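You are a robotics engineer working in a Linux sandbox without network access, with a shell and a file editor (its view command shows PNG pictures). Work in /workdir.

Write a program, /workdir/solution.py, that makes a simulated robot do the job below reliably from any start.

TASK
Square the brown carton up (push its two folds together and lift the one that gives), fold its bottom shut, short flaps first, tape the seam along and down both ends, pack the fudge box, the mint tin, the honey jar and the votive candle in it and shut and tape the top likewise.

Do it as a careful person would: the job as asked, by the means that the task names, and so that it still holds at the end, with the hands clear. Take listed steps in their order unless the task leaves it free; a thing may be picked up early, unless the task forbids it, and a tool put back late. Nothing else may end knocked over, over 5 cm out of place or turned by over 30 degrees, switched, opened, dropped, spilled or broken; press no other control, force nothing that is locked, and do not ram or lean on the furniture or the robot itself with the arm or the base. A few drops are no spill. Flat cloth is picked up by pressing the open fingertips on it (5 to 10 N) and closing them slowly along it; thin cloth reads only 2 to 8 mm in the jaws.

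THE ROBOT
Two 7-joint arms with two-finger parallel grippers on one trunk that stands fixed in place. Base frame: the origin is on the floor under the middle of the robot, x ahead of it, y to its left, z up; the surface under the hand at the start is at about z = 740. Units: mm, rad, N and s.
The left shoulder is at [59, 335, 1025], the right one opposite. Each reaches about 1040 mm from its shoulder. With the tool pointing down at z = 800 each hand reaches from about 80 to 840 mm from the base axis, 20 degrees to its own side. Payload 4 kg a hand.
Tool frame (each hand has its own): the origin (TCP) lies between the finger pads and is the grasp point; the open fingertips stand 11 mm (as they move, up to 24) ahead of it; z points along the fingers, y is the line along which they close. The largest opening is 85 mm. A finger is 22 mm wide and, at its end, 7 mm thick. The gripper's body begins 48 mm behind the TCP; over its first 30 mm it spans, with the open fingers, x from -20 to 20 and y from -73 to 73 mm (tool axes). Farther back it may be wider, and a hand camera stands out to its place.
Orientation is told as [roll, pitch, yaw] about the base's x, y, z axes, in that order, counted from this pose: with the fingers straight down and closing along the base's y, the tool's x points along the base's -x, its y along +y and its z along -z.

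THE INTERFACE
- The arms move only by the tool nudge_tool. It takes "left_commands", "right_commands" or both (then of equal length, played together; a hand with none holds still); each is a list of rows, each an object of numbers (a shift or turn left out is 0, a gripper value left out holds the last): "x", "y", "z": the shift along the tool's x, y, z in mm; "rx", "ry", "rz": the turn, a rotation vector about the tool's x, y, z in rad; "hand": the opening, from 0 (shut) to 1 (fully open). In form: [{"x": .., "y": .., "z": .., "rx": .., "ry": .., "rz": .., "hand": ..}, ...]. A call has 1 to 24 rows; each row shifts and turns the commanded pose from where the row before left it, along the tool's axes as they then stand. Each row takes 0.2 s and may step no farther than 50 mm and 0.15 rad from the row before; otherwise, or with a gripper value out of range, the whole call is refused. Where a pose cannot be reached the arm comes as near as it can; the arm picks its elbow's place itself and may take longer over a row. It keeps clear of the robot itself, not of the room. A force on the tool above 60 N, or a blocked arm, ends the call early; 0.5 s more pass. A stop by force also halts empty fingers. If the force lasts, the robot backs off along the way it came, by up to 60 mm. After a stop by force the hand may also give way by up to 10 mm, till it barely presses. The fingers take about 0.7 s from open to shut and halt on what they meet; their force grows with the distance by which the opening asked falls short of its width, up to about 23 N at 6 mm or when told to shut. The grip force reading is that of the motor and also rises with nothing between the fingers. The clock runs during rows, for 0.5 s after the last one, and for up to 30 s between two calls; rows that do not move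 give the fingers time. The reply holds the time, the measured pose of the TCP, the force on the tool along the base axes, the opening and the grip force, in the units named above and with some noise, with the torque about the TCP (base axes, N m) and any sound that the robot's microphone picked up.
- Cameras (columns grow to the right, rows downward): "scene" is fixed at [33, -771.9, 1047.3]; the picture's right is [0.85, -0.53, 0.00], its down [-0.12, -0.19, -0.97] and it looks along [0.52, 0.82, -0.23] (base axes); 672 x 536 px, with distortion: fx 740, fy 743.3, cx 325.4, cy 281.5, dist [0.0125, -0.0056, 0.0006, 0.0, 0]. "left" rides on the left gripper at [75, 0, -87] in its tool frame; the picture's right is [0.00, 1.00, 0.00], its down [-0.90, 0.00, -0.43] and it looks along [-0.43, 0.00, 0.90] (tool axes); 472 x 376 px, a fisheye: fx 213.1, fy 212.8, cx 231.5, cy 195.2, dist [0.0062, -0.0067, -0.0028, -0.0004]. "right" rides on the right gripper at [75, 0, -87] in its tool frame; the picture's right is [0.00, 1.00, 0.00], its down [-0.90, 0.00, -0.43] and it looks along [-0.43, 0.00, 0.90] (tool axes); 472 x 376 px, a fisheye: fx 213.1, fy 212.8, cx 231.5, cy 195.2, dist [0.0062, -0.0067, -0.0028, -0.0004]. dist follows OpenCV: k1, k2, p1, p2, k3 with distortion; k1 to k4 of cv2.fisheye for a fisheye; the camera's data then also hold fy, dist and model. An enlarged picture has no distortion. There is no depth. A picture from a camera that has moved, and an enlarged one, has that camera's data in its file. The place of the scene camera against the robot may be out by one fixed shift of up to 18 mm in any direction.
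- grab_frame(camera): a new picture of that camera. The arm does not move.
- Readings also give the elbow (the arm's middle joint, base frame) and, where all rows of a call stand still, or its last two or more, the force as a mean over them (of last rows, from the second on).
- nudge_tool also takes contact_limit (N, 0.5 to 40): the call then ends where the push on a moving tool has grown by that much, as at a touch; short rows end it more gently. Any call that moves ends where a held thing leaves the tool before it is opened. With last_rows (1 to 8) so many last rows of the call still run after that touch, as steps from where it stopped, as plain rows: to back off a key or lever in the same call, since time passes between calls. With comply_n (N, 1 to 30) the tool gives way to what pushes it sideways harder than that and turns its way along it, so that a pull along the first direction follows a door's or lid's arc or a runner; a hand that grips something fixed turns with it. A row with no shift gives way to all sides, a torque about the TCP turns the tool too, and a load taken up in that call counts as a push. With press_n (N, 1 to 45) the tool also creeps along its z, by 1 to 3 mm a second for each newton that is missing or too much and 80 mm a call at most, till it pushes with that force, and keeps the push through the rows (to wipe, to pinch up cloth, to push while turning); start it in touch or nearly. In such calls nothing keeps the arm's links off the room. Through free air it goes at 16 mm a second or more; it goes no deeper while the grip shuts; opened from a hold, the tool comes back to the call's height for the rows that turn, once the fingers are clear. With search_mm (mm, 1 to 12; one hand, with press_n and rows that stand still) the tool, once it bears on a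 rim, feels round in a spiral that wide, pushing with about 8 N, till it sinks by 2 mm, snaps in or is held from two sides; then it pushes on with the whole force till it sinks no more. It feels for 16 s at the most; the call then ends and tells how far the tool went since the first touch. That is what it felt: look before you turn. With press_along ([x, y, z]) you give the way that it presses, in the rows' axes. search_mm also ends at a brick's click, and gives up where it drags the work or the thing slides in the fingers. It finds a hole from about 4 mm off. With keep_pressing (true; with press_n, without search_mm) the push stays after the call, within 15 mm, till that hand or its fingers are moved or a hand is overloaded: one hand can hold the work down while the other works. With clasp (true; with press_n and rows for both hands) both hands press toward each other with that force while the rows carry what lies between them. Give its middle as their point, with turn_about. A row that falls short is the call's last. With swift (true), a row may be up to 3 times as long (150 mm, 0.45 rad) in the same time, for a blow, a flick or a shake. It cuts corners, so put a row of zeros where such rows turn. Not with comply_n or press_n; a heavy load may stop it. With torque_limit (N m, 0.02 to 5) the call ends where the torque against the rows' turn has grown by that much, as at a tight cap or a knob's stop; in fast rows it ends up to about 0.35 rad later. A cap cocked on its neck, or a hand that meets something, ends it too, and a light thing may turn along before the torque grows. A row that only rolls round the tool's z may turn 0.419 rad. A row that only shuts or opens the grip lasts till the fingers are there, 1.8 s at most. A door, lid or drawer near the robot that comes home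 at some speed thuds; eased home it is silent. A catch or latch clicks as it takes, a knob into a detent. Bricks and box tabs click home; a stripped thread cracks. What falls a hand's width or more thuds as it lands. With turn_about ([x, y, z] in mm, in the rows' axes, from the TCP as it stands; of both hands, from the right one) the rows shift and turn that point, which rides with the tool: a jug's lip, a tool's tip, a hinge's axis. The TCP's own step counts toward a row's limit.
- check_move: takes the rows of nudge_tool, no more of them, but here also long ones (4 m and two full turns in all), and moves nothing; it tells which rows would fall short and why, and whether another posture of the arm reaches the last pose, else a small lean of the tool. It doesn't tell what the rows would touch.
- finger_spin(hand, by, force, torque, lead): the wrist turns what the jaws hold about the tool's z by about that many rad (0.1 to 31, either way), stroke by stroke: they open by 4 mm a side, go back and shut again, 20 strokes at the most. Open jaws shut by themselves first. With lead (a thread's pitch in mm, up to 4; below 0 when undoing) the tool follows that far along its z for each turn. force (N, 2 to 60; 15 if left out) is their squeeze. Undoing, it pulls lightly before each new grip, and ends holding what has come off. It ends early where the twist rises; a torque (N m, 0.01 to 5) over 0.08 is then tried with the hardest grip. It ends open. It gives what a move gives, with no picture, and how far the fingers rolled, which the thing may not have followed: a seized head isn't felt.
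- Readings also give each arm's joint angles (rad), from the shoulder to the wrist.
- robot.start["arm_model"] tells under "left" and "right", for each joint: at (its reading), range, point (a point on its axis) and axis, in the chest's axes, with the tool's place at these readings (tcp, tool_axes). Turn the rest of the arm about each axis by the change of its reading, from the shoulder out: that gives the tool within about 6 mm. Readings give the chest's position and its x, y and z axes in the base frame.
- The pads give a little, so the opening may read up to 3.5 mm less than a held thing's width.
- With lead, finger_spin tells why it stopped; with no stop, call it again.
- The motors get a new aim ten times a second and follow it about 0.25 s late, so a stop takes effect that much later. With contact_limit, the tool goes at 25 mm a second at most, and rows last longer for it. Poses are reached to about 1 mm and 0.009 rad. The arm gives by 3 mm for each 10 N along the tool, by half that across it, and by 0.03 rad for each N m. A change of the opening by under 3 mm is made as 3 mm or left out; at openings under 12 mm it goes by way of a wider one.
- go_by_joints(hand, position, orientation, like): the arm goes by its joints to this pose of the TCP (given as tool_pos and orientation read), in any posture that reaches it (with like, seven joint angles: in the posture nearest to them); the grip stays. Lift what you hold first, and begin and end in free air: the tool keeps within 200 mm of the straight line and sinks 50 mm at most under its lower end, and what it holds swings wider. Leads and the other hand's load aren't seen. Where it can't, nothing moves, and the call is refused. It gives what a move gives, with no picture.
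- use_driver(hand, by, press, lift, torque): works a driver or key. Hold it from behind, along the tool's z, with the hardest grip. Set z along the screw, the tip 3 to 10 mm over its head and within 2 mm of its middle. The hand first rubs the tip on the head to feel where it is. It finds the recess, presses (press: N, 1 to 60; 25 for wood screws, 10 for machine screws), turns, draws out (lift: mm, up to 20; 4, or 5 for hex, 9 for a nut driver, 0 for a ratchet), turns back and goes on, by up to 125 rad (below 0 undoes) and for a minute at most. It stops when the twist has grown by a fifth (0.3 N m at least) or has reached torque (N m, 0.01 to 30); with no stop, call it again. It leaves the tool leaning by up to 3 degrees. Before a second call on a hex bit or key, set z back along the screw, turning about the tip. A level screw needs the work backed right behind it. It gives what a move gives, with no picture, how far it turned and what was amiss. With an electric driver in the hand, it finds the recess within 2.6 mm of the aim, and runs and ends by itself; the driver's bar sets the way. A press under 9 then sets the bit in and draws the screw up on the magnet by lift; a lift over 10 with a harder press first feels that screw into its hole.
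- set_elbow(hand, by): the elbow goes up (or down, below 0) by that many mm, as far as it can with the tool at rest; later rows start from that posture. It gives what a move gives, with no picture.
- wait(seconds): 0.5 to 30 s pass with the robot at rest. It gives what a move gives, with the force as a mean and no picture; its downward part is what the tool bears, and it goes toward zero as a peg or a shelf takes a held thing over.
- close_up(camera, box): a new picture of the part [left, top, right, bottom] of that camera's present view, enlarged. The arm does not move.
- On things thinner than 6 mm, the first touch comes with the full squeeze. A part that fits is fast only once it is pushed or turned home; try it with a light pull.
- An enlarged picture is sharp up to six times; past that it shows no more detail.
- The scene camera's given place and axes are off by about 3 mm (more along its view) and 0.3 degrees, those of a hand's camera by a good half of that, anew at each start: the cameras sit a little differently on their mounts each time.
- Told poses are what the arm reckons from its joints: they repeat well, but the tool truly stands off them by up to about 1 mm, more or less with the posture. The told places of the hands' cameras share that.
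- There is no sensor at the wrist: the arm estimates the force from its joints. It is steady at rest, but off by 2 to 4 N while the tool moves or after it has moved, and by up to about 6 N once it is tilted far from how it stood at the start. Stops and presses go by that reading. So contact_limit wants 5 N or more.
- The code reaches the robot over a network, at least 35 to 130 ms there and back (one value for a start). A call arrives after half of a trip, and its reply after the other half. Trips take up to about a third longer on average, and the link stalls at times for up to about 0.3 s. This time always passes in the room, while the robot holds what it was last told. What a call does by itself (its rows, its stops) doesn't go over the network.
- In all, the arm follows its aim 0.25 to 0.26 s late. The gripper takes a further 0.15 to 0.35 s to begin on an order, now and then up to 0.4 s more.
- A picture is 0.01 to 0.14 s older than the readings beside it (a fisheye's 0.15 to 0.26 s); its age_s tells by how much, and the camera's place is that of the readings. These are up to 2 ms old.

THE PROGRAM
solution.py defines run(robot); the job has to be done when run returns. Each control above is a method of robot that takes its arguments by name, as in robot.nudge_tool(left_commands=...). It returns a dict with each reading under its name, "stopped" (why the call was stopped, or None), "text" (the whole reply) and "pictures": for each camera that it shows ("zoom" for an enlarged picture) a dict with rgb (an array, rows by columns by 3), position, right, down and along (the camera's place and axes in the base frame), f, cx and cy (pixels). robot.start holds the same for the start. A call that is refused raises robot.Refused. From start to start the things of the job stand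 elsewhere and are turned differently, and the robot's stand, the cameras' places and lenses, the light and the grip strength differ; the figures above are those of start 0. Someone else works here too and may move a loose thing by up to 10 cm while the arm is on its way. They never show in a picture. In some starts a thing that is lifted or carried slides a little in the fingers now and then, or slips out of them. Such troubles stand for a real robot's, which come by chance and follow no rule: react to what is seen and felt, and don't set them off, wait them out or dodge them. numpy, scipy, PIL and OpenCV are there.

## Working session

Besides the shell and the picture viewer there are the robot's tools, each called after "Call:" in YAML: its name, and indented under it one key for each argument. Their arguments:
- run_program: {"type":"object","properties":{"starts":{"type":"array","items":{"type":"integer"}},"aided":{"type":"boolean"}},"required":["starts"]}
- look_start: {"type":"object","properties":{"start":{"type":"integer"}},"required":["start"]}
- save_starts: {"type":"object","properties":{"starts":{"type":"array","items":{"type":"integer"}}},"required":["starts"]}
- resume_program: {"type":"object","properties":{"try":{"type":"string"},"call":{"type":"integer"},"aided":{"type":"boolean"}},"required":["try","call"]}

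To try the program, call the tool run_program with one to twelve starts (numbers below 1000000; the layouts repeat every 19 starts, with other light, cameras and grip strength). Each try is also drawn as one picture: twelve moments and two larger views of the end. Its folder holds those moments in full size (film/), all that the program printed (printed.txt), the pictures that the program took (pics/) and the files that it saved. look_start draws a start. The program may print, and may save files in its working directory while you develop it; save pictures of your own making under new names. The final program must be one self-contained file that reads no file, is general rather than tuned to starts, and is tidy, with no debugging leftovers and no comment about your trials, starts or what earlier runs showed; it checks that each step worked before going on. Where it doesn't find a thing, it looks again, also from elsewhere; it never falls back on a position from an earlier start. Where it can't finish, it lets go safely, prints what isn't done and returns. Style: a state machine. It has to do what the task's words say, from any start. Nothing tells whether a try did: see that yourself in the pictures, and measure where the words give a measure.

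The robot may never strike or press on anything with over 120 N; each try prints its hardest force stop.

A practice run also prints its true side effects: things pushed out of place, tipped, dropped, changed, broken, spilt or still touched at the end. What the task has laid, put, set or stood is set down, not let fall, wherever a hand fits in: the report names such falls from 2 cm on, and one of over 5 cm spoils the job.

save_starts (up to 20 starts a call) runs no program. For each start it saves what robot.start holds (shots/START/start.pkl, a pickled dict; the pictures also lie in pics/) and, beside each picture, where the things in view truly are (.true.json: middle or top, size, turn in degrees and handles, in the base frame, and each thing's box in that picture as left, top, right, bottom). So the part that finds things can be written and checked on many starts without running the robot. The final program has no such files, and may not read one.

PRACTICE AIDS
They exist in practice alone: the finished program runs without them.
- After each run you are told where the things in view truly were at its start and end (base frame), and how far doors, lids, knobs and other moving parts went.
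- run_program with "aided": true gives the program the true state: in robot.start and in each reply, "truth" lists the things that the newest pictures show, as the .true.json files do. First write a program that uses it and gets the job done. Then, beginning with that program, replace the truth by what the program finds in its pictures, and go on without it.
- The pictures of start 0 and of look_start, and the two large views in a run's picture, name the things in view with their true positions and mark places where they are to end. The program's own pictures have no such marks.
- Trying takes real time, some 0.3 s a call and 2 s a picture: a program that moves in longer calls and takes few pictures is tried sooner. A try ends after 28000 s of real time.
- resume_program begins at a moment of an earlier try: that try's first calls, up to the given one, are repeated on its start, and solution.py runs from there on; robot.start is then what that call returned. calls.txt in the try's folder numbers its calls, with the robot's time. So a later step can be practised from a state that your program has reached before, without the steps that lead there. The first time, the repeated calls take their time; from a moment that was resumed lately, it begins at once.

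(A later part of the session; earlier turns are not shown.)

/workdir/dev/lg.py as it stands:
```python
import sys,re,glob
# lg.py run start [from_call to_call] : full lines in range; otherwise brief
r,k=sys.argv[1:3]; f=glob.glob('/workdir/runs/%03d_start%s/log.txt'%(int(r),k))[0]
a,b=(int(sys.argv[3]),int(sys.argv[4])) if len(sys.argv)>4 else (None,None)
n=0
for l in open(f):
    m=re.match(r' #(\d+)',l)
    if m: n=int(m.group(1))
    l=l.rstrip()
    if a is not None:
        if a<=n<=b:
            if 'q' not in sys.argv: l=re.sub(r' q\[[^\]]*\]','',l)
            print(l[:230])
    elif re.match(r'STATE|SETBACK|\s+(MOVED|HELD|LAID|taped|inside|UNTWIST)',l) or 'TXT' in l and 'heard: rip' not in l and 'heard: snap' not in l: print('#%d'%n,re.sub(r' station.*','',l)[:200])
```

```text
truly, at the end (base frame, mm): brown carton middle [356.0, -229.0, 866.0], turned -86.0 degrees; fudge box middle [530.0, 53.0, 755.0], turned -156.0 degrees; brown carton inside top [432.0, -223.0, 911.0], turned -86.0 degrees; mint tin middle [419.0, 113.0, 752.0], turned 61.0 degrees; honey jar middle [504.0, 241.0, 761.0], turned -96.0 degrees; votive candle middle [416.0, -24.0, 759.0], turned 36.0 degrees; brown carton back bottom flap middle [480.0, -226.0, 942.0], turned to 49.3 degrees (shut 90.0, open 0.0); brown carton front bottom flap middle [385.0, -227.0, 941.0], turned to 51.3 degrees (shut 90.0, open 0.0); brown carton left bottom flap middle [425.0, -153.0, 912.0], turned to 91.3 degrees (shut 90.0, open 0.0); brown carton right bottom flap middle [440.0, -300.0, 912.0], turned to 92.5 degrees (shut 90.0, open 0.0); brown carton back wall middle [509.0, -224.0, 866.0], turned to 92.6 degrees (shut 90.0, open 0.0); brown carton left wall middle [424.0, -115.0, 866.0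], turned to 87.4 degrees (shut 90.0, open 0.0); brown carton right wall middle [441.0, -338.0, 866.0], turned to 87.4 degrees (shut 90.0, open 0.0); brown carton back top flap middle [509.0, -224.0, 778.0], turned to 0.1 degrees (shut 90.0, open 0.0); brown carton left top flap middle [424.0, -115.0, 782.0], turned to 0.0 degrees (shut 90.0, open 0.0); brown carton front top flap middle [356.0, -229.0, 778.0], turned to 1.2 degrees (shut 90.0, open 0.0)
truly, parts that move: brown carton back top flap turns from 90 (shut) to 0 (open) degrees: 0 at the start, 0 to 0.7 on the way, 0.1 at the end; brown carton right top flap turns from 90 (shut) to 0 (open) degrees: -0 at the start, -0 to -0 on the way, -0 at the end; brown carton back wall turns from 90 (shut) to 0 (open) degrees: 178 at the start, 45 to 178 on the way, 92.6 at the end; brown carton right wall turns from 90 (shut) to 0 (open) degrees: 2 at the start, 2 to 135 on the way, 87.4 at the end; brown carton right bottom flap turns from 90 (shut) to 0 (open) degrees: -0 at the start, -0 to 153.5 on the way, 92.5 at the end; brown carton back bottom flap turns from 90 (shut) to 0 (open) degrees: 0 at the start, 0 to 87.5 on the way, 49.3 at the end; brown carton front top flap turns from 90 (shut) to 0 (open) degrees: 0 at the start, 0 to 1.9 on the way, 1.2 at the end; brown carton left top flap turns from 90 (shut) to 0 (open) degrees: 0 at the start, 0 to 0 on the way, 0 at the end
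tape (bottom): the tape gun slipped out of the right hand
tape (bottom): the tape gun is not where it was
seek_gun (bottom): the tape gun is not found
seek_gun (bottom): the tape gun is not found
seek_gun (bottom): the tape gun is not found
seek_gun (bottom): the tape gun is not found
Not done: tape the bottom, turn the carton over, pack the fudge box, pack the mint tin, pack the honey jar, pack the votive candle, fold the top shut, tape the top

start 20: the program ran to its end; ended at 630 s after 322 calls; force stops 0; side effects: none; picture: runs/053_start20/film.png
truly, at the start (base frame, mm): fudge box middle [497.0, 124.0, 755.0], turned 94.0 degrees; brown carton inside top [347.0, -48.0, 818.0], turned -114.0 degrees; mint tin middle [487.0, 236.0, 752.0], turned 107.0 degrees; honey jar middle [610.0, 76.0, 761.0], turned 104.0 degrees; votive candle middle [394.0, 161.0, 759.0], turned -100.0 degrees; brown carton back top flap middle [408.0, -239.0, 751.0], turned to 0.0 degrees (shut 90.0, open 0.0); brown carton front top flap middle [469.0, -102.0, 742.0], turned to 0.0 degrees (shut 90.0, open 0.0); brown carton left top flap middle [479.0, -69.0, 748.0], turned to 0.0 degrees (shut 90.0, open 0.0); brown carton back wall middle [326.0, -203.0, 751.0], turned to 178.0 degrees (shut 90.0, open 0.0); leaflet middle [761.0, -134.0, 873.0], turned -90.0 degrees; brown carton left wall middle [402.0, -34.0, 748.0], turned to 2.0 degrees (shut 90.0, open 0.0); brown carton left bottom flap middle [324.0, 0.0, 748.0], turned to 0.0 degrees (shut 90.0, open 0.0); brown carton back bottom flap middle [245.0, -167.0, 751.0], turned to 0.0 degrees (shut 90.0, open 0.0); brown carton front bottom flap middle [306.0, -30.0, 742.0], turned to 0.0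 degrees (shut 90.0, open 0.0); green tape gun middle [423.0, -517.0, 769.0], turned 9.0 degrees
truly, at the end (base frame, mm): brown carton middle [537.0, -193.0, 792.0], turned -89.0 degrees; green tape gun middle [425.0, -516.0, 769.0], turned 10.0 degrees; brown carton right top flap middle [459.0, -271.0, 839.0], turned to 90.6 degrees (shut 90.0, open 0.0); brown carton left top flap middle [461.0, -123.0, 838.0], turned to 91.8 degrees (shut 90.0, open 0.0); brown carton right wall middle [461.0, -309.0, 792.0], turned to 87.4 degrees (shut 90.0, open 0.0); brown carton left wall middle [459.0, -85.0, 792.0], turned to 87.4 degrees (shut 90.0, open 0.0); brown carton back top flap middle [422.0, -201.0, 843.0], turned to 90.2 degrees (shut 90.0, open 0.0); brown carton front top flap middle [499.0, -193.0, 843.0], turned to 90.3 degrees (shut 90.0, open 0.0); brown carton back wall middle [383.0, -201.0, 792.0], turned to 92.6 degrees (shut 90.0, open 0.0)
truly, parts that move: brown carton back top flap turns from 90 (shut) to 0 (open) degrees: 0 at the start, 0 to 90.4 on the way, 90.2 at the end; brown carton front top flap turns from 90 (shut) to 0 (open) degrees: 0 at the start, -1.5 to 90.4 on the way, 90.3 at the end; brown carton left top flap turns from 90 (shut) to 0 (open) degrees: 0 at the start, 0 to 152.6 on the way, 91.8 at the end; brown carton back wall turns from 90 (shut) to 0 (open) degrees: 178 at the start, 45 to 178 on the way, 92.6 at the end; brown carton left wall turns from 90 (shut) to 0 (open) degrees: 2 at the start, 2 to 135 on the way, 87.4 at the end; brown carton left bottom flap turns from 90 (shut) to 0 (open) degrees: 0 at the start, 0 to 150.9 on the way, 89.7 at the end; brown carton back bottom flap turns from 90 (shut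) to 0 (open) degrees: 0 at the start, 0 to 90.4 on the way, 90 at the end; brown carton front bottom flap turns from 90 (shut) to 0 (open) degrees: 0 at the start, 0 to 90.4 on the way, 90 at the end
The carton is packed and taped.

start 21: the program ran to its end; ended at 118 s after 77 calls; force stops 0; side effects: none; picture: runs/053_start21/film.png
truly, at the start (base frame, mm): brown carton middle [543.0, -250.0, 742.0], turned -78.0 degrees; fudge box middle [636.0, 8.0, 755.0], turned -19.0 degrees; brown carton inside top [499.0, -259.0, 818.0], turned -78.0 degrees; mint tin middle [429.0, 150.0, 752.0], turned -139.0 degrees; honey jar middle [517.0, -81.0, 761.0], turned -180.0 degrees; votive candle middle [418.0, -17.0, 759.0], turned 120.0 degrees; brown carton back bottom flap middle [487.0, -415.0, 751.0], turned to 0.0 degrees (shut 90.0, open 0.0); brown carton right bottom flap middle [498.0, -449.0, 744.0], turned to -0.0 degrees (shut 90.0, open 0.0); brown carton front bottom flap middle [456.0, -269.0, 742.0], turned to 0.0 degrees (shut 90.0, open 0.0); brown carton back wall middle [574.0, -397.0, 751.0], turned to 178.0 degrees (shut 90.0, open 0.0); brown carton left bottom flap middle [453.0, -233.0, 748.0], turned to 0.0 degrees (shut 90.0, open 0.0); brown carton right wall middle [581.0, -431.0, 744.0], turned to 2.0 degrees (shut 90.0, open 0.0); brown carton left wall middle [536.0, -216.0, 748.0], turned to 2.0 degrees (shut 90.0, open 0.0); brown carton back top flap middle [661.0, -378.0, 751.0], turned to 0.0 degrees (shut 90.0, open 0.0); brown carton right top flap middle [664.0, -414.0, 744.0], turned to -0.0 degrees (shut 90.0, open 0.0); brown carton front top flap middle [630.0, -232.0, 742.0], turned to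 0.0 degrees (shut 90.0, open 0.0)
truly, at the end (base frame, mm): brown carton middle [552.0, -289.0, 742.0], turned -79.0 degrees; fudge box middle [636.0, 8.0, 755.0], turned -19.0 degrees; brown carton inside top [508.0, -298.0, 818.0], turned -79.0 degrees; mint tin middle [429.0, 150.0, 752.0], turned -139.0 degrees; honey jar middle [517.0, -81.0, 761.0], turned -180.0 degrees; votive candle middle [418.0, -17.0, 759.0], turned 120.0 degrees; brown carton back wall middle [555.0, -304.0, 895.0], turned to 95.9 degrees (shut 90.0, open 0.0); brown carton left wall middle [532.0, -187.0, 819.0], turned to 84.1 degrees (shut 90.0, open 0.0); brown carton right wall middle [575.0, -406.0, 818.0], turned to 84.1 degrees (shut 90.0, open 0.0); brown carton back bottom flap middle [467.0, -321.0, 895.0], turned to 0.0 degrees (shut 90.0, open 0.0); brown carton back top flap middle [642.0, -287.0, 895.0], turned to 0.0 degrees (shut 90.0, open 0.0); brown carton left bottom flap middle [448.0, -203.0, 819.0], turned to 0.0 degrees (shut 90.0, open 0.0); brown carton left top flap middle [615.0, -171.0, 819.0], turned to 0.0 degrees (shut 90.0, open 0.0); brown carton right bottom flap middle [491.0, -423.0, 818.0], turned to -0.0 degrees (shut 90.0, open 0.0); brown carton right top flap middle [658.0, -390.0, 818.0], turned to -0.0 degrees (shut 90.0, open 0.0); green tape gun middle [466.0, -649.0, 769.0], turned -3.0 degrees
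truly, parts that move: brown carton back bottom flap turns from 90 (shut) to 0 (open) degrees: 0 at the start, 0 to 0 on the way, 0 at the end; brown carton right bottom flap turns from 90 (shut) to 0 (open) degrees: -0 at the start, -0 to -0 on the way, -0 at the end; brown carton front bottom flap turns from 90 (shut) to 0 (open) degrees: 0 at the start, 0 to 0 on the way, 0 at the end; brown carton back wall turns from 90 (shut) to 0 (open) degrees: 178 at the start, 45 to 178 on the way, 95.9 at the end; brown carton left bottom flap turns from 90 (shut) to 0 (open) degrees: 0 at the start, 0 to 0 on the way, 0 at the end; brown carton right wall turns from 90 (shut) to 0 (open) degrees: 2 at the start, 2 to 135 on the way, 84.1 at the end; brown carton left wall turns from 90 (shut) to 0 (open) degrees: 2 at the start, 2 to 135 on the way, 84.1 at the end; brown carton back top flap turns from 90 (shut) to 0 (open) degrees: 0 at the start, 0 to 0 on the way, 0 at the end
stand_up (bottom): the carton is not where the hands expect it
stand_up (bottom): the carton is not where the hands expect it
stand_up (bottom): the carton is not where the hands expect it
stand_up (bottom): the carton is not where the hands expect it
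Not done: fold the bottom shut, tape the bottom, turn the carton over, pack the fudge box, pack the mint tin, pack the honey jar, pack the votive candle, fold the top shut, tape the top

start 26: the program ran to its end; ended at 602 s after 316 calls; force stops 0; side effects: favor gun is still touched; picture: runs/053_start26/film.png
truly, at the start (base frame, mm): brown carton middle [502.0, -146.0, 742.0], turned -113.0 degrees; fudge box middle [540.0, 170.0, 755.0], turned 110.0 degrees; brown carton inside top [461.0, -129.0, 818.0], turned -113.0 degrees; mint tin middle [455.0, 71.0, 752.0], turned -73.0 degrees; honey jar middle [565.0, 44.0, 761.0], turned 3.0 degrees; votive candle middle [656.0, 103.0, 759.0], turned 38.0 degrees; brown carton back wall middle [444.0, -284.0, 751.0], turned to 178.0 degrees (shut 90.0, open 0.0); brown carton back top flap middle [525.0, -319.0, 751.0], turned to 0.0 degrees (shut 90.0, open 0.0); brown carton back bottom flap middle [362.0, -249.0, 751.0], turned to 0.0 degrees (shut 90.0, open 0.0); brown carton right bottom flap middle [352.0, -283.0, 744.0], turned to -0.0 degrees (shut 90.0, open 0.0); brown carton front top flap middle [584.0, -181.0, 742.0], turned to 0.0 degrees (shut 90.0, open 0.0); brown carton left wall middle [516.0, -114.0, 748.0], turned to 2.0 degrees (shut 90.0, open 0.0); brown carton left top flap middle [594.0, -147.0, 748.0], turned to 0.0 degrees (shut 90.0, open 0.0); brown carton front bottom flap middle [421.0, -111.0, 742.0], turned to 0.0 degrees (shut 90.0, open 0.0); brown carton left bottom flap middle [438.0, -81.0, 748.0], turned to 0.0 degrees (shut 90.0, open 0.0); leaflet middle [854.0, -205.0, 873.0], turned -88.0 degrees
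truly, at the end (base frame, mm): brown carton middle [530.0, -194.0, 792.0], turned -90.0 degrees; fudge box middle [416.0, -186.0, 761.0], turned 92.0 degrees; brown carton inside top [453.0, -194.0, 748.0], turned -90.0 degrees; mint tin middle [455.0, -261.0, 760.0], turned 50.0 degrees; honey jar middle [491.0, -169.0, 767.0], turned -29.0 degrees; votive candle middle [488.0, -216.0, 765.0], turned -123.0 degrees; green tape gun middle [427.0, -533.0, 1096.0], turned 137.0 degrees; brown carton front top flap middle [492.0, -194.0, 843.0], turned to 90.4 degrees (shut 90.0, open 0.0); brown carton left top flap middle [454.0, -124.0, 837.0], turned to 92.7 degrees (shut 90.0, open 0.0); brown carton back top flap middle [414.0, -201.0, 843.0], turned to 90.2 degrees (shut 90.0, open 0.0); brown carton left wall middle [452.0, -86.0, 792.0], turned to 87.4 degrees (shut 90.0, open 0.0); brown carton right top flap middle [452.0, -271.0, 839.0], turned to 90.7 degrees (shut 90.0, open 0.0); brown carton left bottom flap middle [454.0, -124.0, 745.0], turned to 89.7 degrees (shut 90.0, open 0.0); brown carton back wall middle [376.0, -201.0, 792.0], turned to 92.6 degrees (shut 90.0, open 0.0); brown carton front bottom flap middle [492.0, -194.0, 742.0], turned to 90.0 degrees (shut 90.0, open 0.0); brown carton right wall middle [454.0, -310.0, 792.0], turned to 87.4 degrees (shut 90.0, open 0.0)
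truly, parts that move: brown carton back wall turns from 90 (shut) to 0 (open) degrees: 178 at the start, 45 to 178 on the way, 92.6 at the end; brown carton back top flap turns from 90 (shut) to 0 (open) degrees: 0 at the start, 0 to 90.3 on the way, 90.2 at the end; brown carton back bottom flap turns from 90 (shut) to 0 (open) degrees: 0 at the start, 0 to 90.4 on the way, 90 at the end; brown carton right bottom flap turns from 90 (shut) to 0 (open) degrees: -0 at the start, -0 to 152.1 on the way, 89.7 at the end; brown carton front top flap turns from 90 (shut) to 0 (open) degrees: 0 at the start, -1.5 to 90.4 on the way, 90.4 at the end; brown carton left wall turns from 90 (shut) to 0 (open) degrees: 2 at the start, 2 to 135 on the way, 87.4 at the end; brown carton left top flap turns from 90 (shut) to 0 (open) degrees: 0 at the start, 0 to 154 on the way, 92.7 at the end; brown carton front bottom flap turns from 90 (shut) to 0 (open) degrees: 0 at the start, 0 to 90.4 on the way, 90 at the end
pack (top): the mint tin has been moved
tape (top): right hand out of reach, approached as far as the arm can: row 7 (row 7: the arm would meet the other arm; short by 5.0 mm and 0.0 rad)
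letting go: right hand out of reach, approached as far as the arm can: row 20 (row 20: joint 1 at its end (1 is at the shoulder); short by 3.0 mm and 0.07 rad)
Not done: tape the top

start 32: the program ran to its end; ended at 681 s after 326 calls; force stops 0; side effects: none; picture: runs/053_start32/film.png
truly, at the start (base frame, mm): brown carton middle [344.0, -186.0, 742.0], turned -71.0 degrees; fudge box middle [607.0, 204.0, 755.0], turned -28.0 degrees; brown carton inside top [301.0, -200.0, 818.0], turned -71.0 degrees; mint tin middle [345.0, 160.0, 752.0], turned -91.0 degrees; honey jar middle [438.0, 36.0, 761.0], turned -8.0 degrees; votive candle middle [536.0, -82.0, 759.0], turned 161.0 degrees; brown carton right top flap middle [483.0, -334.0, 744.0], turned to -0.0 degrees (shut 90.0, open 0.0); brown carton back top flap middle [476.0, -299.0, 751.0], turned to 0.0 degrees (shut 90.0, open 0.0); green tape gun middle [430.0, -526.0, 769.0], turned 24.0 degrees; brown carton right wall middle [403.0, -361.0, 744.0], turned to 2.0 degrees (shut 90.0, open 0.0); brown carton back wall middle [392.0, -328.0, 751.0], turned to 178.0 degrees (shut 90.0, open 0.0); brown carton left top flap middle [413.0, -125.0, 748.0], turned to 0.0 degrees (shut 90.0, open 0.0); leaflet middle [721.0, -124.0, 873.0], turned -98.0 degrees; brown carton front top flap middle [428.0, -157.0, 742.0], turned to 0.0 degrees (shut 90.0, open 0.0); brown carton right bottom flap middle [322.0, -388.0, 744.0], turned to -0.0 degrees (shut 90.0, open 0.0); brown carton back bottom flap middle [307.0, -356.0, 751.0], turned to 0.0 degrees (shut 90.0, open 0.0)
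truly, at the end (base frame, mm): brown carton middle [500.0, -267.0, 792.0], turned -92.0 degrees; green tape gun middle [429.0, -520.0, 769.0], turned 26.0 degrees; brown carton right top flap middle [420.0, -341.0, 839.0], turned to 90.7 degrees (shut 90.0, open 0.0); brown carton right wall middle [420.0, -379.0, 792.0], turned to 87.4 degrees (shut 90.0, open 0.0); brown carton left top flap middle [427.0, -194.0, 839.0], turned to 90.2 degrees (shut 90.0, open 0.0); brown carton left wall middle [427.0, -156.0, 792.0], turned to 87.4 degrees (shut 90.0, open 0.0); brown carton back top flap middle [385.0, -270.0, 843.0], turned to 90.2 degrees (shut 90.0, open 0.0); brown carton front top flap middle [462.0, -266.0, 843.0], turned to 90.3 degrees (shut 90.0, open 0.0); brown carton back wall middle [346.0, -269.0, 792.0], turned to 92.6 degrees (shut 90.0, open 0.0)
truly, parts that move: brown carton right top flap turns from 90 (shut) to 0 (open) degrees: -0 at the start, -0 to 150.6 on the way, 90.7 at the end; brown carton back top flap turns from 90 (shut) to 0 (open) degrees: 0 at the start, 0 to 90.3 on the way, 90.2 at the end; brown carton right wall turns from 90 (shut) to 0 (open) degrees: 2 at the start, 2 to 135 on the way, 87.4 at the end; brown carton back wall turns from 90 (shut) to 0 (open) degrees: 178 at the start, 45 to 178 on the way, 92.6 at the end; brown carton left top flap turns from 90 (shut) to 0 (open) degrees: 0 at the start, 0 to 149.9 on the way, 90.2 at the end; brown carton front top flap turns from 90 (shut) to 0 (open) degrees: 0 at the start, -1.5 to 90.3 on the way, 90.3 at the end; brown carton right bottom flap turns from 90 (shut) to 0 (open) degrees: -0 at the start, -0 to 151.8 on the way, 89.7 at the end; brown carton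 back bottom flap turns from 90 (shut) to 0 (open) degrees: 0 at the start, 0 to 90.3 on the way, 90 at the end
The carton is packed and taped.

start 33: the program ran to its end; ended at 606 s after 303 calls; force stops 0; side effects: favor carton front top is still touched; favor gun is still touched; picture: runs/053_start33/film.png
truly, at the start (base frame, mm): brown carton middle [324.0, -93.0, 742.0], turned -72.0 degrees; fudge box middle [590.0, 67.0, 755.0], turned 159.0 degrees; brown carton inside top [281.0, -107.0, 818.0], turned -72.0 degrees; mint tin middle [319.0, 152.0, 752.0], turned 27.0 degrees; honey jar middle [421.0, 113.0, 761.0], turned -176.0 degrees; votive candle middle [372.0, 280.0, 759.0], turned -97.0 degrees; leaflet middle [670.0, -221.0, 873.0], turned -87.0 degrees; brown carton back top flap middle [454.0, -209.0, 751.0], turned to 0.0 degrees (shut 90.0, open 0.0); brown carton right top flap middle [461.0, -243.0, 744.0], turned to -0.0 degrees (shut 90.0, open 0.0); brown carton back wall middle [370.0, -236.0, 751.0], turned to 178.0 degrees (shut 90.0, open 0.0); brown carton front top flap middle [408.0, -66.0, 742.0], turned to 0.0 degrees (shut 90.0, open 0.0); brown carton right wall middle [381.0, -270.0, 744.0], turned to 2.0 degrees (shut 90.0, open 0.0); brown carton left top flap middle [394.0, -34.0, 748.0], turned to 0.0 degrees (shut 90.0, open 0.0); brown carton left wall middle [313.0, -60.0, 748.0], turned to 2.0 degrees (shut 90.0, open 0.0); brown carton back bottom flap middle [285.0, -263.0, 751.0], turned to 0.0 degrees (shut 90.0, open 0.0); brown carton right bottom flap middle [300.0, -296.0, 744.0], turned to -0.0 degrees (shut 90.0, open 0.0)
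truly, at the end (base frame, mm): brown carton middle [475.0, -203.0, 792.0], turned -89.0 degrees; fudge box middle [362.0, -197.0, 761.0], turned 92.0 degrees; brown carton inside top [398.0, -204.0, 748.0], turned -89.0 degrees; mint tin middle [401.0, -274.0, 760.0], turned 164.0 degrees; honey jar middle [439.0, -182.0, 767.0], turned 150.0 degrees; votive candle middle [434.0, -231.0, 765.0], turned 16.0 degrees; brown carton left top flap middle [399.0, -134.0, 838.0], turned to 91.4 degrees (shut 90.0, open 0.0); brown carton front top flap middle [437.0, -203.0, 843.0], turned to 90.3 degrees (shut 90.0, open 0.0); brown carton left wall middle [396.0, -96.0, 792.0], turned to 87.5 degrees (shut 90.0, open 0.0); green tape gun middle [392.0, -7.0, 950.0], turned -89.0 degrees; brown carton back top flap middle [360.0, -211.0, 843.0], turned to 90.2 degrees (shut 90.0, open 0.0); brown carton left bottom flap middle [399.0, -134.0, 745.0], turned to 89.7 degrees (shut 90.0, open 0.0); brown carton front bottom flap middle [437.0, -203.0, 742.0], turned to 90.0 degrees (shut 90.0, open 0.0); brown carton right top flap middle [398.0, -281.0, 839.0], turned to 90.7 degrees (shut 90.0, open 0.0); brown carton back wall middle [322.0, -212.0, 792.0], turned to 92.5 degrees (shut 90.0, open 0.0); brown carton back bottom flap middle [360.0, -211.0, 742.0], turned to 90.0 degrees (shut 90.0, open 0.0)
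truly, parts that move: brown carton back top flap turns from 90 (shut) to 0 (open) degrees: 0 at the start, 0 to 90.4 on the way, 90.2 at the end; brown carton right top flap turns from 90 (shut) to 0 (open) degrees: -0 at the start, -0 to 150.7 on the way, 90.7 at the end; brown carton back wall turns from 90 (shut) to 0 (open) degrees: 178 at the start, 45 to 178 on the way, 92.5 at the end; brown carton front top flap turns from 90 (shut) to 0 (open) degrees: 0 at the start, -1.4 to 90.4 on the way, 90.3 at the end; brown carton right wall turns from 90 (shut) to 0 (open) degrees: 2 at the start, 2 to 135 on the way, 87.4 at the end; brown carton left top flap turns from 90 (shut) to 0 (open) degrees: 0 at the start, 0 to 152 on the way, 91.4 at the end; brown carton left wall turns from 90 (shut) to 0 (open) degrees: 2 at the start, 2 to 135 on the way, 87.5 at the end; brown carton back bottom flap turns from 90 (shut) to 0 (open) degrees: 0 at the start, 0 to 90.4 on the way, 90 at the end
tape (top): stopped in row 8 (right hand): the arm was blocked (arm near the robot's body); the commanded pose is now the measured one
letting go: stopped in row 2 (right hand): the arm was blocked (forearm on the robot's body); the commanded pose is now the measured one
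Not done: tape the top
```

```bash
cd /workdir; for k in 25 35; do python3 dev/lg.py 53 $k | tail -22 | cut -c1-150; done; python3 dev/mont.py pics/m.png 2 700 runs/053_start25/film/$(ls runs/053_start25/film | tail -1) runs/053_start35/film/$(ls runs/053_start35/film | tail -1); ls runs/053_start25/film; cat dev/mont.py
```

```text
#0 STATE survey bottom call 0 carton [ 450. -150.    0.]
#4 STATE square_up bottom call 4 carton [ 435.9 -199.    -0.4]
#19 STATE stand_up bottom call 19 carton [ 432.6 -189.1   -0.2]
#30 STATE fold_short bottom call 30 carton [ 440. -200.    0.]
#41 STATE fold_long bottom call 41 carton [ 440.5 -199.     0.3]
#55 STATE tape bottom call 55 carton [ 442.3 -197.7    3.7]
#65     HELD green tape gun [-56.8 -51.6 121.9] tilt 90
#67     TXT stopped in row 9 (right hand): the held thing left the tool; the commanded pose is now the measured one
#67 SETBACK Setback('the tape gun slipped out of the right hand')
#67     LAID green tape gun None [ 443. -611.  786.] yaw 11.0 tilt 90
#71 STATE tape bottom call 71 carton [ 442.3 -197.7    3.7]
#74 SETBACK Setback('the tape gun is not where it was')
#77 STATE seek_gun bottom call 77 carton [ 442.3 -197.7    3.7]
#89 SETBACK Setback('the tape gun is not found')
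#92 STATE seek_gun bottom call 92 carton [ 442.3 -197.7    3.7]
#104 SETBACK Setback('the tape gun is not found')
#107 STATE seek_gun bottom call 107 carton [ 442.3 -197.7    3.7]
#119 SETBACK Setback('the tape gun is not found')
#122 STATE seek_gun bottom call 122 carton [ 442.3 -197.7    3.7]
#134 SETBACK Setback('the tape gun is not found')
#19 STATE stand_up bottom call 19 carton [ 447.  -269.4    1.6]
#41 STATE fold_short bottom call 41 carton [ 430. -230.    0.]
#52 STATE fold_long bottom call 52 carton [ 433.2 -228.     0.4]
#66 STATE tape bottom call 66 carton [ 434.6 -224.7    4.3]
#77     HELD green tape gun [-58.8  16.8  59.4] tilt 45
#79     HELD green tape gun [115.2  87.8 354.9] tilt 159
#80     TXT heard: thud
#80     TXT stopped in row 5 (right hand): the held thing left the tool; the commanded pose is now the measured one
#80     HELD green tape gun [127.4 110.1 369.5] tilt 174
#80 SETBACK Setback('the tape gun slipped out of the right hand')
#80     LAID green tape gun None [ 268. -482.  767.] yaw 34.0 tilt 174
#83     TXT stopped in row 1 (right hand): the held thing left the tool; the commanded pose is now the measured one
#86 STATE tape bottom call 86 carton [ 434.6 -224.7    4.3]
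#89 SETBACK Setback('the tape gun is not where it was')
#92 STATE seek_gun bottom call 92 carton [ 434.6 -224.7    4.3]
#104 SETBACK Setback('the tape gun is not found')
#107 STATE seek_gun bottom call 107 carton [ 434.6 -224.7    4.3]
#119 SETBACK Setback('the tape gun is not found')
#122 STATE seek_gun bottom call 122 carton [ 434.6 -224.7    4.3]
#134 SETBACK Setback('the tape gun is not found')
#137 STATE seek_gun bottom call 137 carton [ 434.6 -224.7    4.3]
#149 SETBACK Setback('the tape gun is not found')
00_0s.png
01_13s.png
02_34s.png
03_48s.png
04_66s.png
05_85s.png
06_107s.png
07_120s.png
08_141s.png
09_161s.png
10_190s.png
11_208s.png
import sys
from PIL import Image, ImageDraw
# usage: mont.py out cols maxw files...
out=sys.argv[1]; cols=int(sys.argv[2]); w=int(sys.argv[3]); fs=sys.argv[4:]
ims=[Image.open(f).convert('RGB') for f in fs]
ims=[im.resize((w,int(im.size[1]*w/im.size[0])),Image.LANCZOS) for im in ims]
rows=[ims[i:i+cols] for i in range(0,len(ims),cols)]
hs=[max(i.size[1] for i in r) for r in rows]
o=Image.new('RGB',(w*cols,sum(hs))); y=0; k=0
d=ImageDraw.Draw(o)
for r,h in zip(rows,hs):
    for j,im in enumerate(r):
        o.paste(im,(j*w,y)); d.text((j*w+3,y+3),fs[k].split('/')[-1],fill=(255,255,0)); k+=1
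    y+=h
o.save(out)
```

View /workdir/runs/053_start25/film.png

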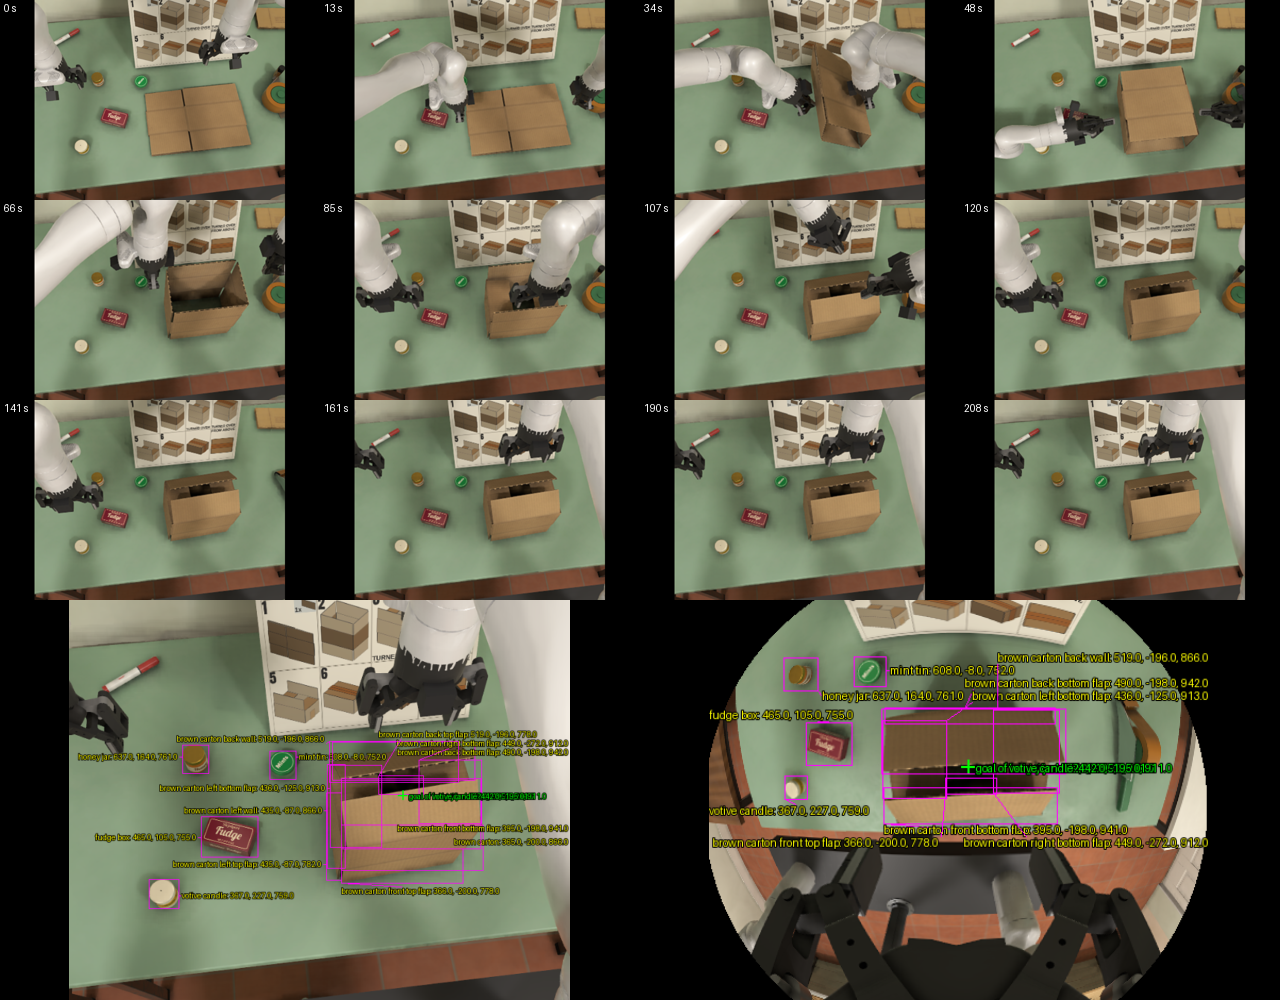

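```bash
cd /workdir; python3 dev/lg.py 53 25 60 71 | cut -c1-160; echo; python3 dev/lg.py 53 35 74 86 | cut -c1-160; grep -l "slipped" runs/0*/printed.txt; for f in $(grep -l "slipped" runs/05*/log.txt runs/049*/log.txt); do echo $f; grep -B4 -A1 "SETBACK.*slipped" $f | sed 's/ q\[[^]]*\]//g' | cut -c1-130; grep -A12 "SETBACK.*slipped" $f | grep -m1 LAID; done
```

```text
 #61 pic right C(442 -198 866) y4 t90 bb=50 fb=51 lb=90 rb=91 rw=87
   fit gun_shape [ 439.7 -540.1    9.9] s0.84 d [0.8 0.7 0.4]
 #62 t129 take_gun:1232  R F[-0 -0 -0] e[-0 -0 -0] g55 C(442 -198 866) y4 t90 bb=50 fb=51 lb=90 rb=91 rw=87
 #64 pic right C(442 -198 866) y4 t90 bb=50 fb=51 lb=90 rb=91 rw=87
   fit gun_shape [ 439.8 -540.5    9.8] s0.92 d [1.  1.1 0.6]
 #65 t132 take_gun:1237  R F[1 -1 1] e[-0 -0 0] g22 C(442 -198 866) y4 t90 bb=50 fb=51 lb=90 rb=91 rw=87
    HELD green tape gun [-56.8 -51.6 121.9] tilt 90
 #67 t136 take_gun:1242  R F[0 1 -1] e[1 -0 -18] g0 C(442 -198 866) y4 t90 bb=50 fb=51 lb=90 rb=91 rw=87
    TXT stopped in row 9 (right hand): the held thing left the tool; the commanded pose is now the measured one
SETBACK Setback('the tape gun slipped out of the right hand')
    LAID green tape gun None [ 443. -611.  786.] yaw 11.0 tilt 90
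 #70 t139 rise:872  L F[0 -0 -1] e[0 0 0] g85 C(442 -198 866) y4 t90 bb=50 fb=51 lb=90 rb=91 rw=87
 #71 t141 rise:872  R F[0 -0 -0] e[0 0 0] g0 C(442 -198 866) y4 t90 bb=50 fb=51 lb=90 rb=91 rw=87
STATE tape bottom call 71 carton [ 442.3 -197.7    3.7] station [ 440. -200.    0.]

 #74 t143 take_gun:1232  R F[-1 0 1] e[0 -0 -1] g55 C(432 -226 866) y4 t90 fb=51 lb=91 rb=92 rw=87
 #76 pic right C(432 -226 866) y4 t90 fb=51 lb=91 rb=92 rw=87
   fit gun_shape [ 463.4 -575.3   -0.8] s0.95 d [0.9 1.1 0.6]
 #77 t145 take_gun:1237  R F[-1 1 1] e[0 -0 -0] g22 C(432 -226 866) y4 t90 fb=51 lb=91 rb=92 rw=87
    HELD green tape gun [-58.8  16.8  59.4] tilt 45
 #79 t149 take_gun:1242  R F[-1 -0 -3] e[-0 -0 -0] g22 C(432 -226 866) y4 t90 bb=49 fb=51 lb=91 rb=92 rw=87
    HELD green tape gun [115.2  87.8 354.9] tilt 159
 #80 t151 take_gun:1243  R F[-1 0 1] e[0 0 1] g0 C(432 -226 866) y4 t90 bb=49 fb=51 lb=91 rb=92 rw=87
    TXT heard: thud
    TXT stopped in row 5 (right hand): the held thing left the tool; the commanded pose is now the measured one
    HELD green tape gun [127.4 110.1 369.5] tilt 174
SETBACK Setback('the tape gun slipped out of the right hand')
    LAID green tape gun None [ 268. -482.  767.] yaw 34.0 tilt 174
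 #83 t154 rise:872  L F[1 -0 0] e[0 0 0] g85 C(432 -226 866) y4 t90 bb=49 fb=51 lb=91 rb=92 rw=87
    TXT stopped in row 1 (right hand): the held thing left the tool; the commanded pose is now the measured one
 #85 t156 rise:872  L F[1 -1 0] e[0 0 0] g85 R F[-1 0 2] e[0 -0 -0] g0 C(432 -226 866) y4 t90 bb=49 fb=51 lb=91 rb=92 rw=87
 #86 t157 rise:872  R F[-1 0 2] e[0 0 0] g0 C(432 -226 866) y4 t90 bb=49 fb=51 lb=91 rb=92 rw=87
STATE tape bottom call 86 carton [ 434.6 -224.7    4.3] station [ 430. -230.    0.]
runs/048_start0/printed.txt
runs/049_start10/printed.txt
runs/052_start12/printed.txt
runs/053_start25/printed.txt
runs/053_start35/printed.txt
runs/052_start12/log.txt
   fit held_gun_shape [-58.1  17.1  60.2  46.3] s0.70 d [0.5 0.6 0.5 0.1]
 #354 t693 lay_tape:1306  L F[0 -2 2] e[-6 24 74] g75 R F[0 -1 3] e[1 28 162] g0 C(448 -258 792) y-1 t90 bt=51 ft=49 lt=90 rt=90 r
    TXT heard: thud 
    TXT stopped in row 14 (right hand): the held thing left the tool; the commanded pose is now the measured one
SETBACK Setback('the tape gun slipped out of the right hand')
 #357 t697 rise:864  L F[-0 -2 1] e[0 0 0] g75 C(448 -258 792) y-1 t90 bt=51 ft=49 lt=90 rt=90 rw=87
    LAID green tape gun None [ 564. -570.  769.] yaw 110.0 tilt 0
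runs/053_start25/log.txt
 #65 t132 take_gun:1237  R F[1 -1 1] e[-0 -0 0] g22 C(442 -198 866) y4 t90 bb=50 fb=51 lb=90 rb=91 rw=87
    HELD green tape gun [-56.8 -51.6 121.9] tilt 90
 #67 t136 take_gun:1242  R F[0 1 -1] e[1 -0 -18] g0 C(442 -198 866) y4 t90 bb=50 fb=51 lb=90 rb=91 rw=87 
    TXT stopped in row 9 (right hand): the held thing left the tool; the commanded pose is now the measured one
SETBACK Setback('the tape gun slipped out of the right hand')
    LAID green tape gun None [ 443. -611.  786.] yaw 11.0 tilt 90
    LAID green tape gun None [ 443. -611.  786.] yaw 11.0 tilt 90
runs/053_start35/log.txt
 #80 t151 take_gun:1243  R F[-1 0 1] e[0 0 1] g0 C(432 -226 866) y4 t90 bb=49 fb=51 lb=91 rb=92 rw=87 
    TXT heard: thud 
    TXT stopped in row 5 (right hand): the held thing left the tool; the commanded pose is now the measured one
    HELD green tape gun [127.4 110.1 369.5] tilt 174
SETBACK Setback('the tape gun slipped out of the right hand')
    LAID green tape gun None [ 268. -482.  767.] yaw 34.0 tilt 174
    LAID green tape gun None [ 268. -482.  767.] yaw 34.0 tilt 174
runs/049_start10/log.txt
 #276 pic left C(448 -189 792) y1 t90 bt=51 ft=50 lt=91 rt=90 rw=87
   fit held_gun_shape [-60.6  17.5  63.9  45.9] s0.70 d [0.4 0.7 0.4 0.1]
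 #277 t535 lay_tape:1188  L F[1 -2 0] e[-37 -1 104] g75 R F[-2 -0 5] e[-0 55 176] g0 C(448 -189 792) y1 t90 bt=51 ft=50 lt=91 rt=9
    TXT stopped in row 8 (right hand): the held thing left the tool; the commanded pose is now the measured one
SETBACK Setback('the tape gun slipped out of the right hand')
 #280 t538 rise:812  L F[1 -2 0] e[0 0 -0] g75 C(448 -189 792) y1 t90 bt=51 ft=50 lt=91 rt=90 rw=87
    LAID green tape gun None [ 526. -646.  769.] yaw 77.0 tilt 0
```

```bash
cd /workdir; for k in 26 33; do n=$(grep -n "SETBACK.*\(out of reach\|blocked\)" runs/053_start$k/log.txt | head -1 | cut -d: -f1); sed -n "$((n-22)),$((n+8))p" runs/053_start$k/log.txt | grep -v "heard: rip" | sed 's/ bt=.*//' | cut -c1-175; echo; done; echo "last-wall postures:"; for k in 19 20 24 26 27 29 32 33 34; do echo -n "$k "; grep -E "lay_tape:13(39|40)" runs/053_start$k/log.txt | sed -E 's/.*lay_tape:([0-9]+).*(q\[[^]]*\]).*(C\([^)]*\)).*/\1 \2\3/' | tr '\n' ' '; echo; done; grep -n "116, -8" runs/053_start26/solution.py
```

```text
 #299 t555 lay_tape:1323  L F[3 -4 3] e[0 1 -0] g75 q[0.5 0.8 -0.7 1.2 0.3 1.0 0.5] R F[-1 0 -1] e[-0 0 -0] g22 q[-1.3 0.8 -0.1 1.8 -1.0 1.3 1.5] C(452 -196 792) y0 t90
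 #300 t560 lay_tape:1326  L F[-5 4 14] e[1 -0 11] g25 q[0.5 0.9 -0.6 1.3 0.4 0.8 0.5]  y0 t90
 #301 t561 lay_tape:1330  R F[1 -4 -2] e[0 -1 1] g22 q[-1.2 0.8 -0.2 1.9 -1.1 1.2 1.5]  y0 t90
 #302 t562 lay_tape:1331  R F[-0 -7 -0] e[-0 -3 1] g22 q[-1.2 0.8 -0.2 1.9 -1.1 1.2 1.6]  y0 t90
 #303 t564 lay_tape:1333  R F[-0 -5 1] e[-1 -2 2] g22 q[-1.2 0.7 -0.2 1.9 -1.1 1.2 1.5]  y0 t90
 #304 t569 lay_tape:1337  R F[-0 -2 -0] e[0 -1 1] g22 q[-1.0 0.0 -0.3 2.2 -1.1 0.9 1.3]  y0 t90
 #305 t569 lay_tape:1339  R F[-0 -2 4] e[1 -1 3] g22 q[-1.0 0.0 -0.3 2.2 -1.1 0.9 1.3]  y0 t90
 #306 t570 lay_tape:1339  R F[0 -2 7] e[0 -1 3] g22 q[-1.0 0.1 -0.3 2.2 -1.1 0.9 1.3]  y0 t90
 #307 t572 lay_tape:1340  R F[-0 -3 8] e[-0 -2 3] g22 q[-1.0 -0.1 -0.3 2.3 -1.1 0.8 1.2]  y0 t90
 #308 t575 lay_tape:1341  L F[-4 0 -2] e[1 0 1] g0 q[0.2 1.4 -1.1 0.6 0.1 1.5 1.7]  y0 t90
 #309 t576 lay_tape:1342  L F[-5 5 13] e[1 1 12] g0 q[0.2 1.5 -1.1 0.6 0.1 1.5 1.7]  y0 t90
 #310 t583 lay_tape:1343  R F[2 -2 8] e[0 -1 3] g22 q[-1.1 -0.6 -1.4 1.9 -0.3 0.7 -0.3]  y0 t90
 #311 t588 lay_tape:1344  R F[0 -1 -1] e[-0 -0 0] g22 q[-1.6 -0.9 -2.4 1.2 0.5 1.4 -0.8]  y0 t90
    MOVED fudge box [ 413. -185.  761.] [ 416. -186.  761.] yaw 92.0 tilt 3
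 #312 t592 lay_tape:1347  R F[1 4 0] e[-2 6 10] g22 q[-1.7 -0.9 -2.8 1.2 0.8 1.5 -1.0]  y0 t90
    TXT right hand out of reach, approached as far as the arm can: row 7 (row 7: the arm would meet the other arm; short by 5.0 mm and 0.0 rad) 
SETBACK OutOfReach('right hand out of reach, approached as far as the arm can: row 7 (row 7: the arm would meet the other arm; short by 5.0 mm and 0.0 rad)')
 #314 t594 rise:872  R F[0 -2 -4] e[2 -2 -1] g22 q[-1.7 -0.9 -2.5 1.0 0.6 1.6 -0.7]  y0 t90
 #315 t597 rise:872  L F[-5 -0 -0] e[-1 -1 -11] g0 q[0.2 1.3 -1.3 0.5 0.2 1.7 1.6] C(453 -198 792) y0 t90
 #316 t602 return_gun:1260  R F[3 1 -2] e[2 22 21] g22 q[-3.1 -0.7 -1.6 1.0 -0.8 2.0 0.3] C(453 -198 792) y0 t90
    TXT right hand out of reach, approached as far as the arm can: row 20 (row 20: joint 1 at its end (1 is at the shoulder); short by 3.0 mm and 0.07 rad)

 #289 pic left C(398 -206 792) y1 t90
   fit held_gun_shape [-57.3  18.1  62.8  45.6] s0.71 d [0.5 0.8 0.5 0.1]
 #290 t569 lay_tape:1323  L F[-1 1 2] e[-1 0 1] g75 q[0.5 0.8 -0.8 1.3 0.4 0.9 0.3] R F[2 -1 -3] e[-0 0 -0] g22 q[-1.3 0.8 -0.1 1.9 -1.0 1.3 1.6] C(398 -206 792) y1 t90
 #291 t574 lay_tape:1326  L F[-1 2 15] e[1 0 11] g27 q[0.5 0.9 -0.7 1.4 0.5 0.7 0.3]  y1 t90
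 #292 t575 lay_tape:1330  R F[-1 -2 2] e[-0 -0 -0] g22 q[-1.3 0.8 -0.1 1.9 -1.0 1.3 1.6]  y1 t90
 #293 t576 lay_tape:1331  R F[-0 -8 4] e[-0 -5 1] g22 q[-1.3 0.8 -0.1 2.0 -1.0 1.3 1.6]  y1 t90
 #294 t578 lay_tape:1333  R F[-0 -8 1] e[0 -4 0] g22 q[-1.3 0.7 -0.1 2.0 -1.0 1.3 1.6]  y1 t90
 #295 t582 lay_tape:1337  R F[-3 -1 9] e[-0 -0 1] g22 q[-1.2 -0.0 -0.2 2.3 -1.1 1.1 1.5]  y1 t90
 #296 t584 lay_tape:1340  R F[-1 -3 8] e[-0 0 1] g22 q[-1.1 -0.2 -0.2 2.4 -1.1 1.0 1.4]  y1 t90
 #297 t586 lay_tape:1341  L F[1 2 -1] e[0 0 0] g0 q[0.0 1.4 -1.3 1.1 0.3 1.2 1.5]  y1 t90
 #298 t588 lay_tape:1342  L F[-0 5 16] e[-0 0 11] g0 q[0.0 1.5 -1.3 1.1 0.3 1.2 1.5]  y1 t90
 #299 t595 lay_tape:1343  R F[-2 -1 6] e[-1 -0 1] g22 q[-0.9 -0.8 -1.2 2.0 -0.4 0.8 -0.2]  y1 t90
 #300 t602 lay_tape:1344  R F[-2 1 6] e[1 0 0] g22 q[-1.6 -0.8 -2.7 1.3 0.7 1.5 -1.1]  y1 t90
 #301 t604 lay_tape:1347  R F[-1 3 5] e[-1 7 9] g22 q[-1.6 -0.9 -2.7 1.3 0.7 1.4 -1.1]  y1 t90
    TXT the right forearm leant on something, up to 8 N 
    TXT stopped in row 8 (right hand): the arm was blocked (arm near the robot's body); the commanded pose is now the measured one
SETBACK Setback("stopped in row 8 (right hand): the arm was blocked (arm near the robot's body); the commanded pose is now the measured one")
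 #302 t605 let_go:847   y1 t90
    TXT the right forearm leant on something, up to 9 N
 #303 t606 rise:872  R F[-3 3 4] e[1 -0 -119] g22 q[-1.6 -0.9 -2.7 1.3 0.7 1.4 -1.1]  y1 t90
    TXT the right forearm leant on something, up to 14 N 
    TXT stopped in row 2 (right hand): the arm was blocked (forearm on the robot's body); the commanded pose is now the measured one

last-wall postures:
19 1339 q[0.6 -0.2 1.2 2.1 -0.7 0.9 0.9]C(440 -196 866) 1340 q[0.4 -0.3 0.8 2.1 -0.6 0.7 0.7]C(440 -196 866)  #279 t529 lay_tape:1339  R F[2 -2 4] e[-0 -0 2] g22 q[-1.9 0.9 -1.9 2.2 0.7 0.5 -0.5]  y1 t90 bt=90 ft=90 lt=92 rt=90   #280 t531 lay_tape:1340  R F[2 -3 3] e[-0 -0 2] g22 q[-1.9 0.7 -2.0 2.3 0.7 0.4 -0.6]  y1 t90 bt=90 ft=90 lt=92 rt=90  
20 1339 q[-0.2 -0.0 0.6 2.0 -1.0 1.1 1.1]C(444 -196 866) 1340 q[-0.1 -0.2 0.4 2.1 -0.8 0.9 0.9]C(444 -196 866)  #292 t559 lay_tape:1339  R F[1 -1 6] e[-2 -1 3] g22 q[-1.5 0.1 -0.7 2.2 -1.1 0.8 1.3]  y1 t90 bt=90 ft=90 lt=91 rt=90   #293 t561 lay_tape:1340  R F[2 0 7] e[-3 0 3] g22 q[-1.4 -0.1 -0.8 2.3 -1.2 0.8 1.3]  y1 t90 bt=90 ft=90 lt=91 rt=90  
24 1340 q[-2.1 -0.2 -1.1 2.0 -1.1 1.2 1.2]C(452 -244 866)  #293 t591 lay_tape:1339  R F[-1 0 8] e[-0 1 2] g22 q[-1.2 0.1 -0.3 2.1 -1.1 0.9 1.4]  y-1 t90 bt=90 ft=90 lt=90 rt=90  #294 t592 lay_tape:1340  R F[-2 1 9] e[-0 1 2] g22 q[-1.1 -0.0 -0.4 2.2 -1.1 0.8 1.3]  y-1 t90 bt=90 ft=90 lt=90 rt=90  
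26  #94 t189 lay_tape:1340  R F[2 -2 6] e[-1 -0 3] g22 q[0.4 -0.3 0.8 2.1 -0.6 0.8 0.7]  y5 t90 bb=90 fb=90 lb=91 rb=91   #305 t569 lay_tape:1339  R F[-0 -2 4] e[1 -1 3] g22 q[-1.0 0.0 -0.3 2.2 -1.1 0.9 1.3]  y0 t90 bt=90 ft=90 lt=92 rt=90  #306 t570 lay_tape:1339  R F[0 -2 7] e[0 -1 3] g22 q[-1.0 0.1 -0.3 2.2 -1.1 0.9 1.3]  y0 t90 bt=90 ft=90 lt=92 rt=90   #307 t572 lay_tape:1340  R F[-0 -3 8] e[-0 -2 3] g22 q[-1.0 -0.1 -0.3 2.3 -1.1 0.8 1.2]  y0 t90 bt=90 ft=90 lt=92 rt=90  
27 1339 q[-0.2 -0.0 0.5 2.0 -1.0 1.1 1.1]C(444 -196 866) 1340 q[-0.1 -0.2 0.4 2.1 -0.8 0.9 0.9]C(444 -196 866)  #306 t585 lay_tape:1340  R F[1 -2 6] e[0 0 1] g22 q[-1.1 -0.1 -0.5 2.3 -1.2 0.8 1.3]  y2 t90 bt=90 ft=90 lt=93 rt=90  
29 1340 q[-0.6 -0.2 -0.0 2.1 -0.9 1.0 0.9]C(444 -190 866)  #294 t572 lay_tape:1340  R F[2 -1 6] e[1 -0 2] g22 q[-1.1 -0.1 -0.4 2.3 -1.1 0.8 1.2]  y2 t90 bt=90 ft=90 lt=90 rt=90  
32 1339 q[-2.1 0.8 -1.9 1.9 0.2 0.8 0.2]C(414 -268 866) 1340 q[-2.2 0.7 -2.0 2.0 0.2 0.7 0.1]C(414 -268 866)  #299 t624 lay_tape:1339  R F[-1 -0 6] e[-0 -0 3] g22 q[-2.2 0.7 -1.7 2.1 -0.1 0.6 0.6]  y-2 t90 bt=90 ft=90 lt=90 rt=90   #300 t625 lay_tape:1340  R F[-1 -2 7] e[-1 -1 3] g22 q[-2.3 0.6 -1.9 2.2 -0.2 0.5 0.5]  y-2 t90 bt=90 ft=90 lt=90 rt=90  
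33 1340 q[-1.7 -0.3 -0.6 2.1 -1.1 1.4 1.3]C(390 -208 866)  #296 t584 lay_tape:1340  R F[-1 -3 8] e[-0 0 1] g22 q[-1.1 -0.2 -0.2 2.4 -1.1 1.0 1.4]  y1 t90 bt=90 ft=90 lt=91 rt=90  
34 1339 q[-0.2 -0.1 0.6 2.1 -1.0 1.1 1.1]C(442 -196 866) 1340 q[-0.2 -0.2 0.4 2.1 -0.8 0.8 0.9]C(442 -196 866)  #290 t547 lay_tape:1339  R F[-2 -2 6] e[0 1 2] g22 q[-1.9 0.8 -1.8 2.2 0.5 0.4 -0.2]  y1 t90 bt=90 ft=90 lt=92 rt=90  #291 t548 lay_tape:1340  R F[-1 -2 6] e[-1 1 2] g22 q[-2.0 0.6 -1.9 2.3 0.4 0.3 -0.3]  y1 t90 bt=90 ft=90 lt=92 rt=90  
1347:        roll([(116, -8, -51), (112, -14, -52), (110, -28, -52)], step=6)
```

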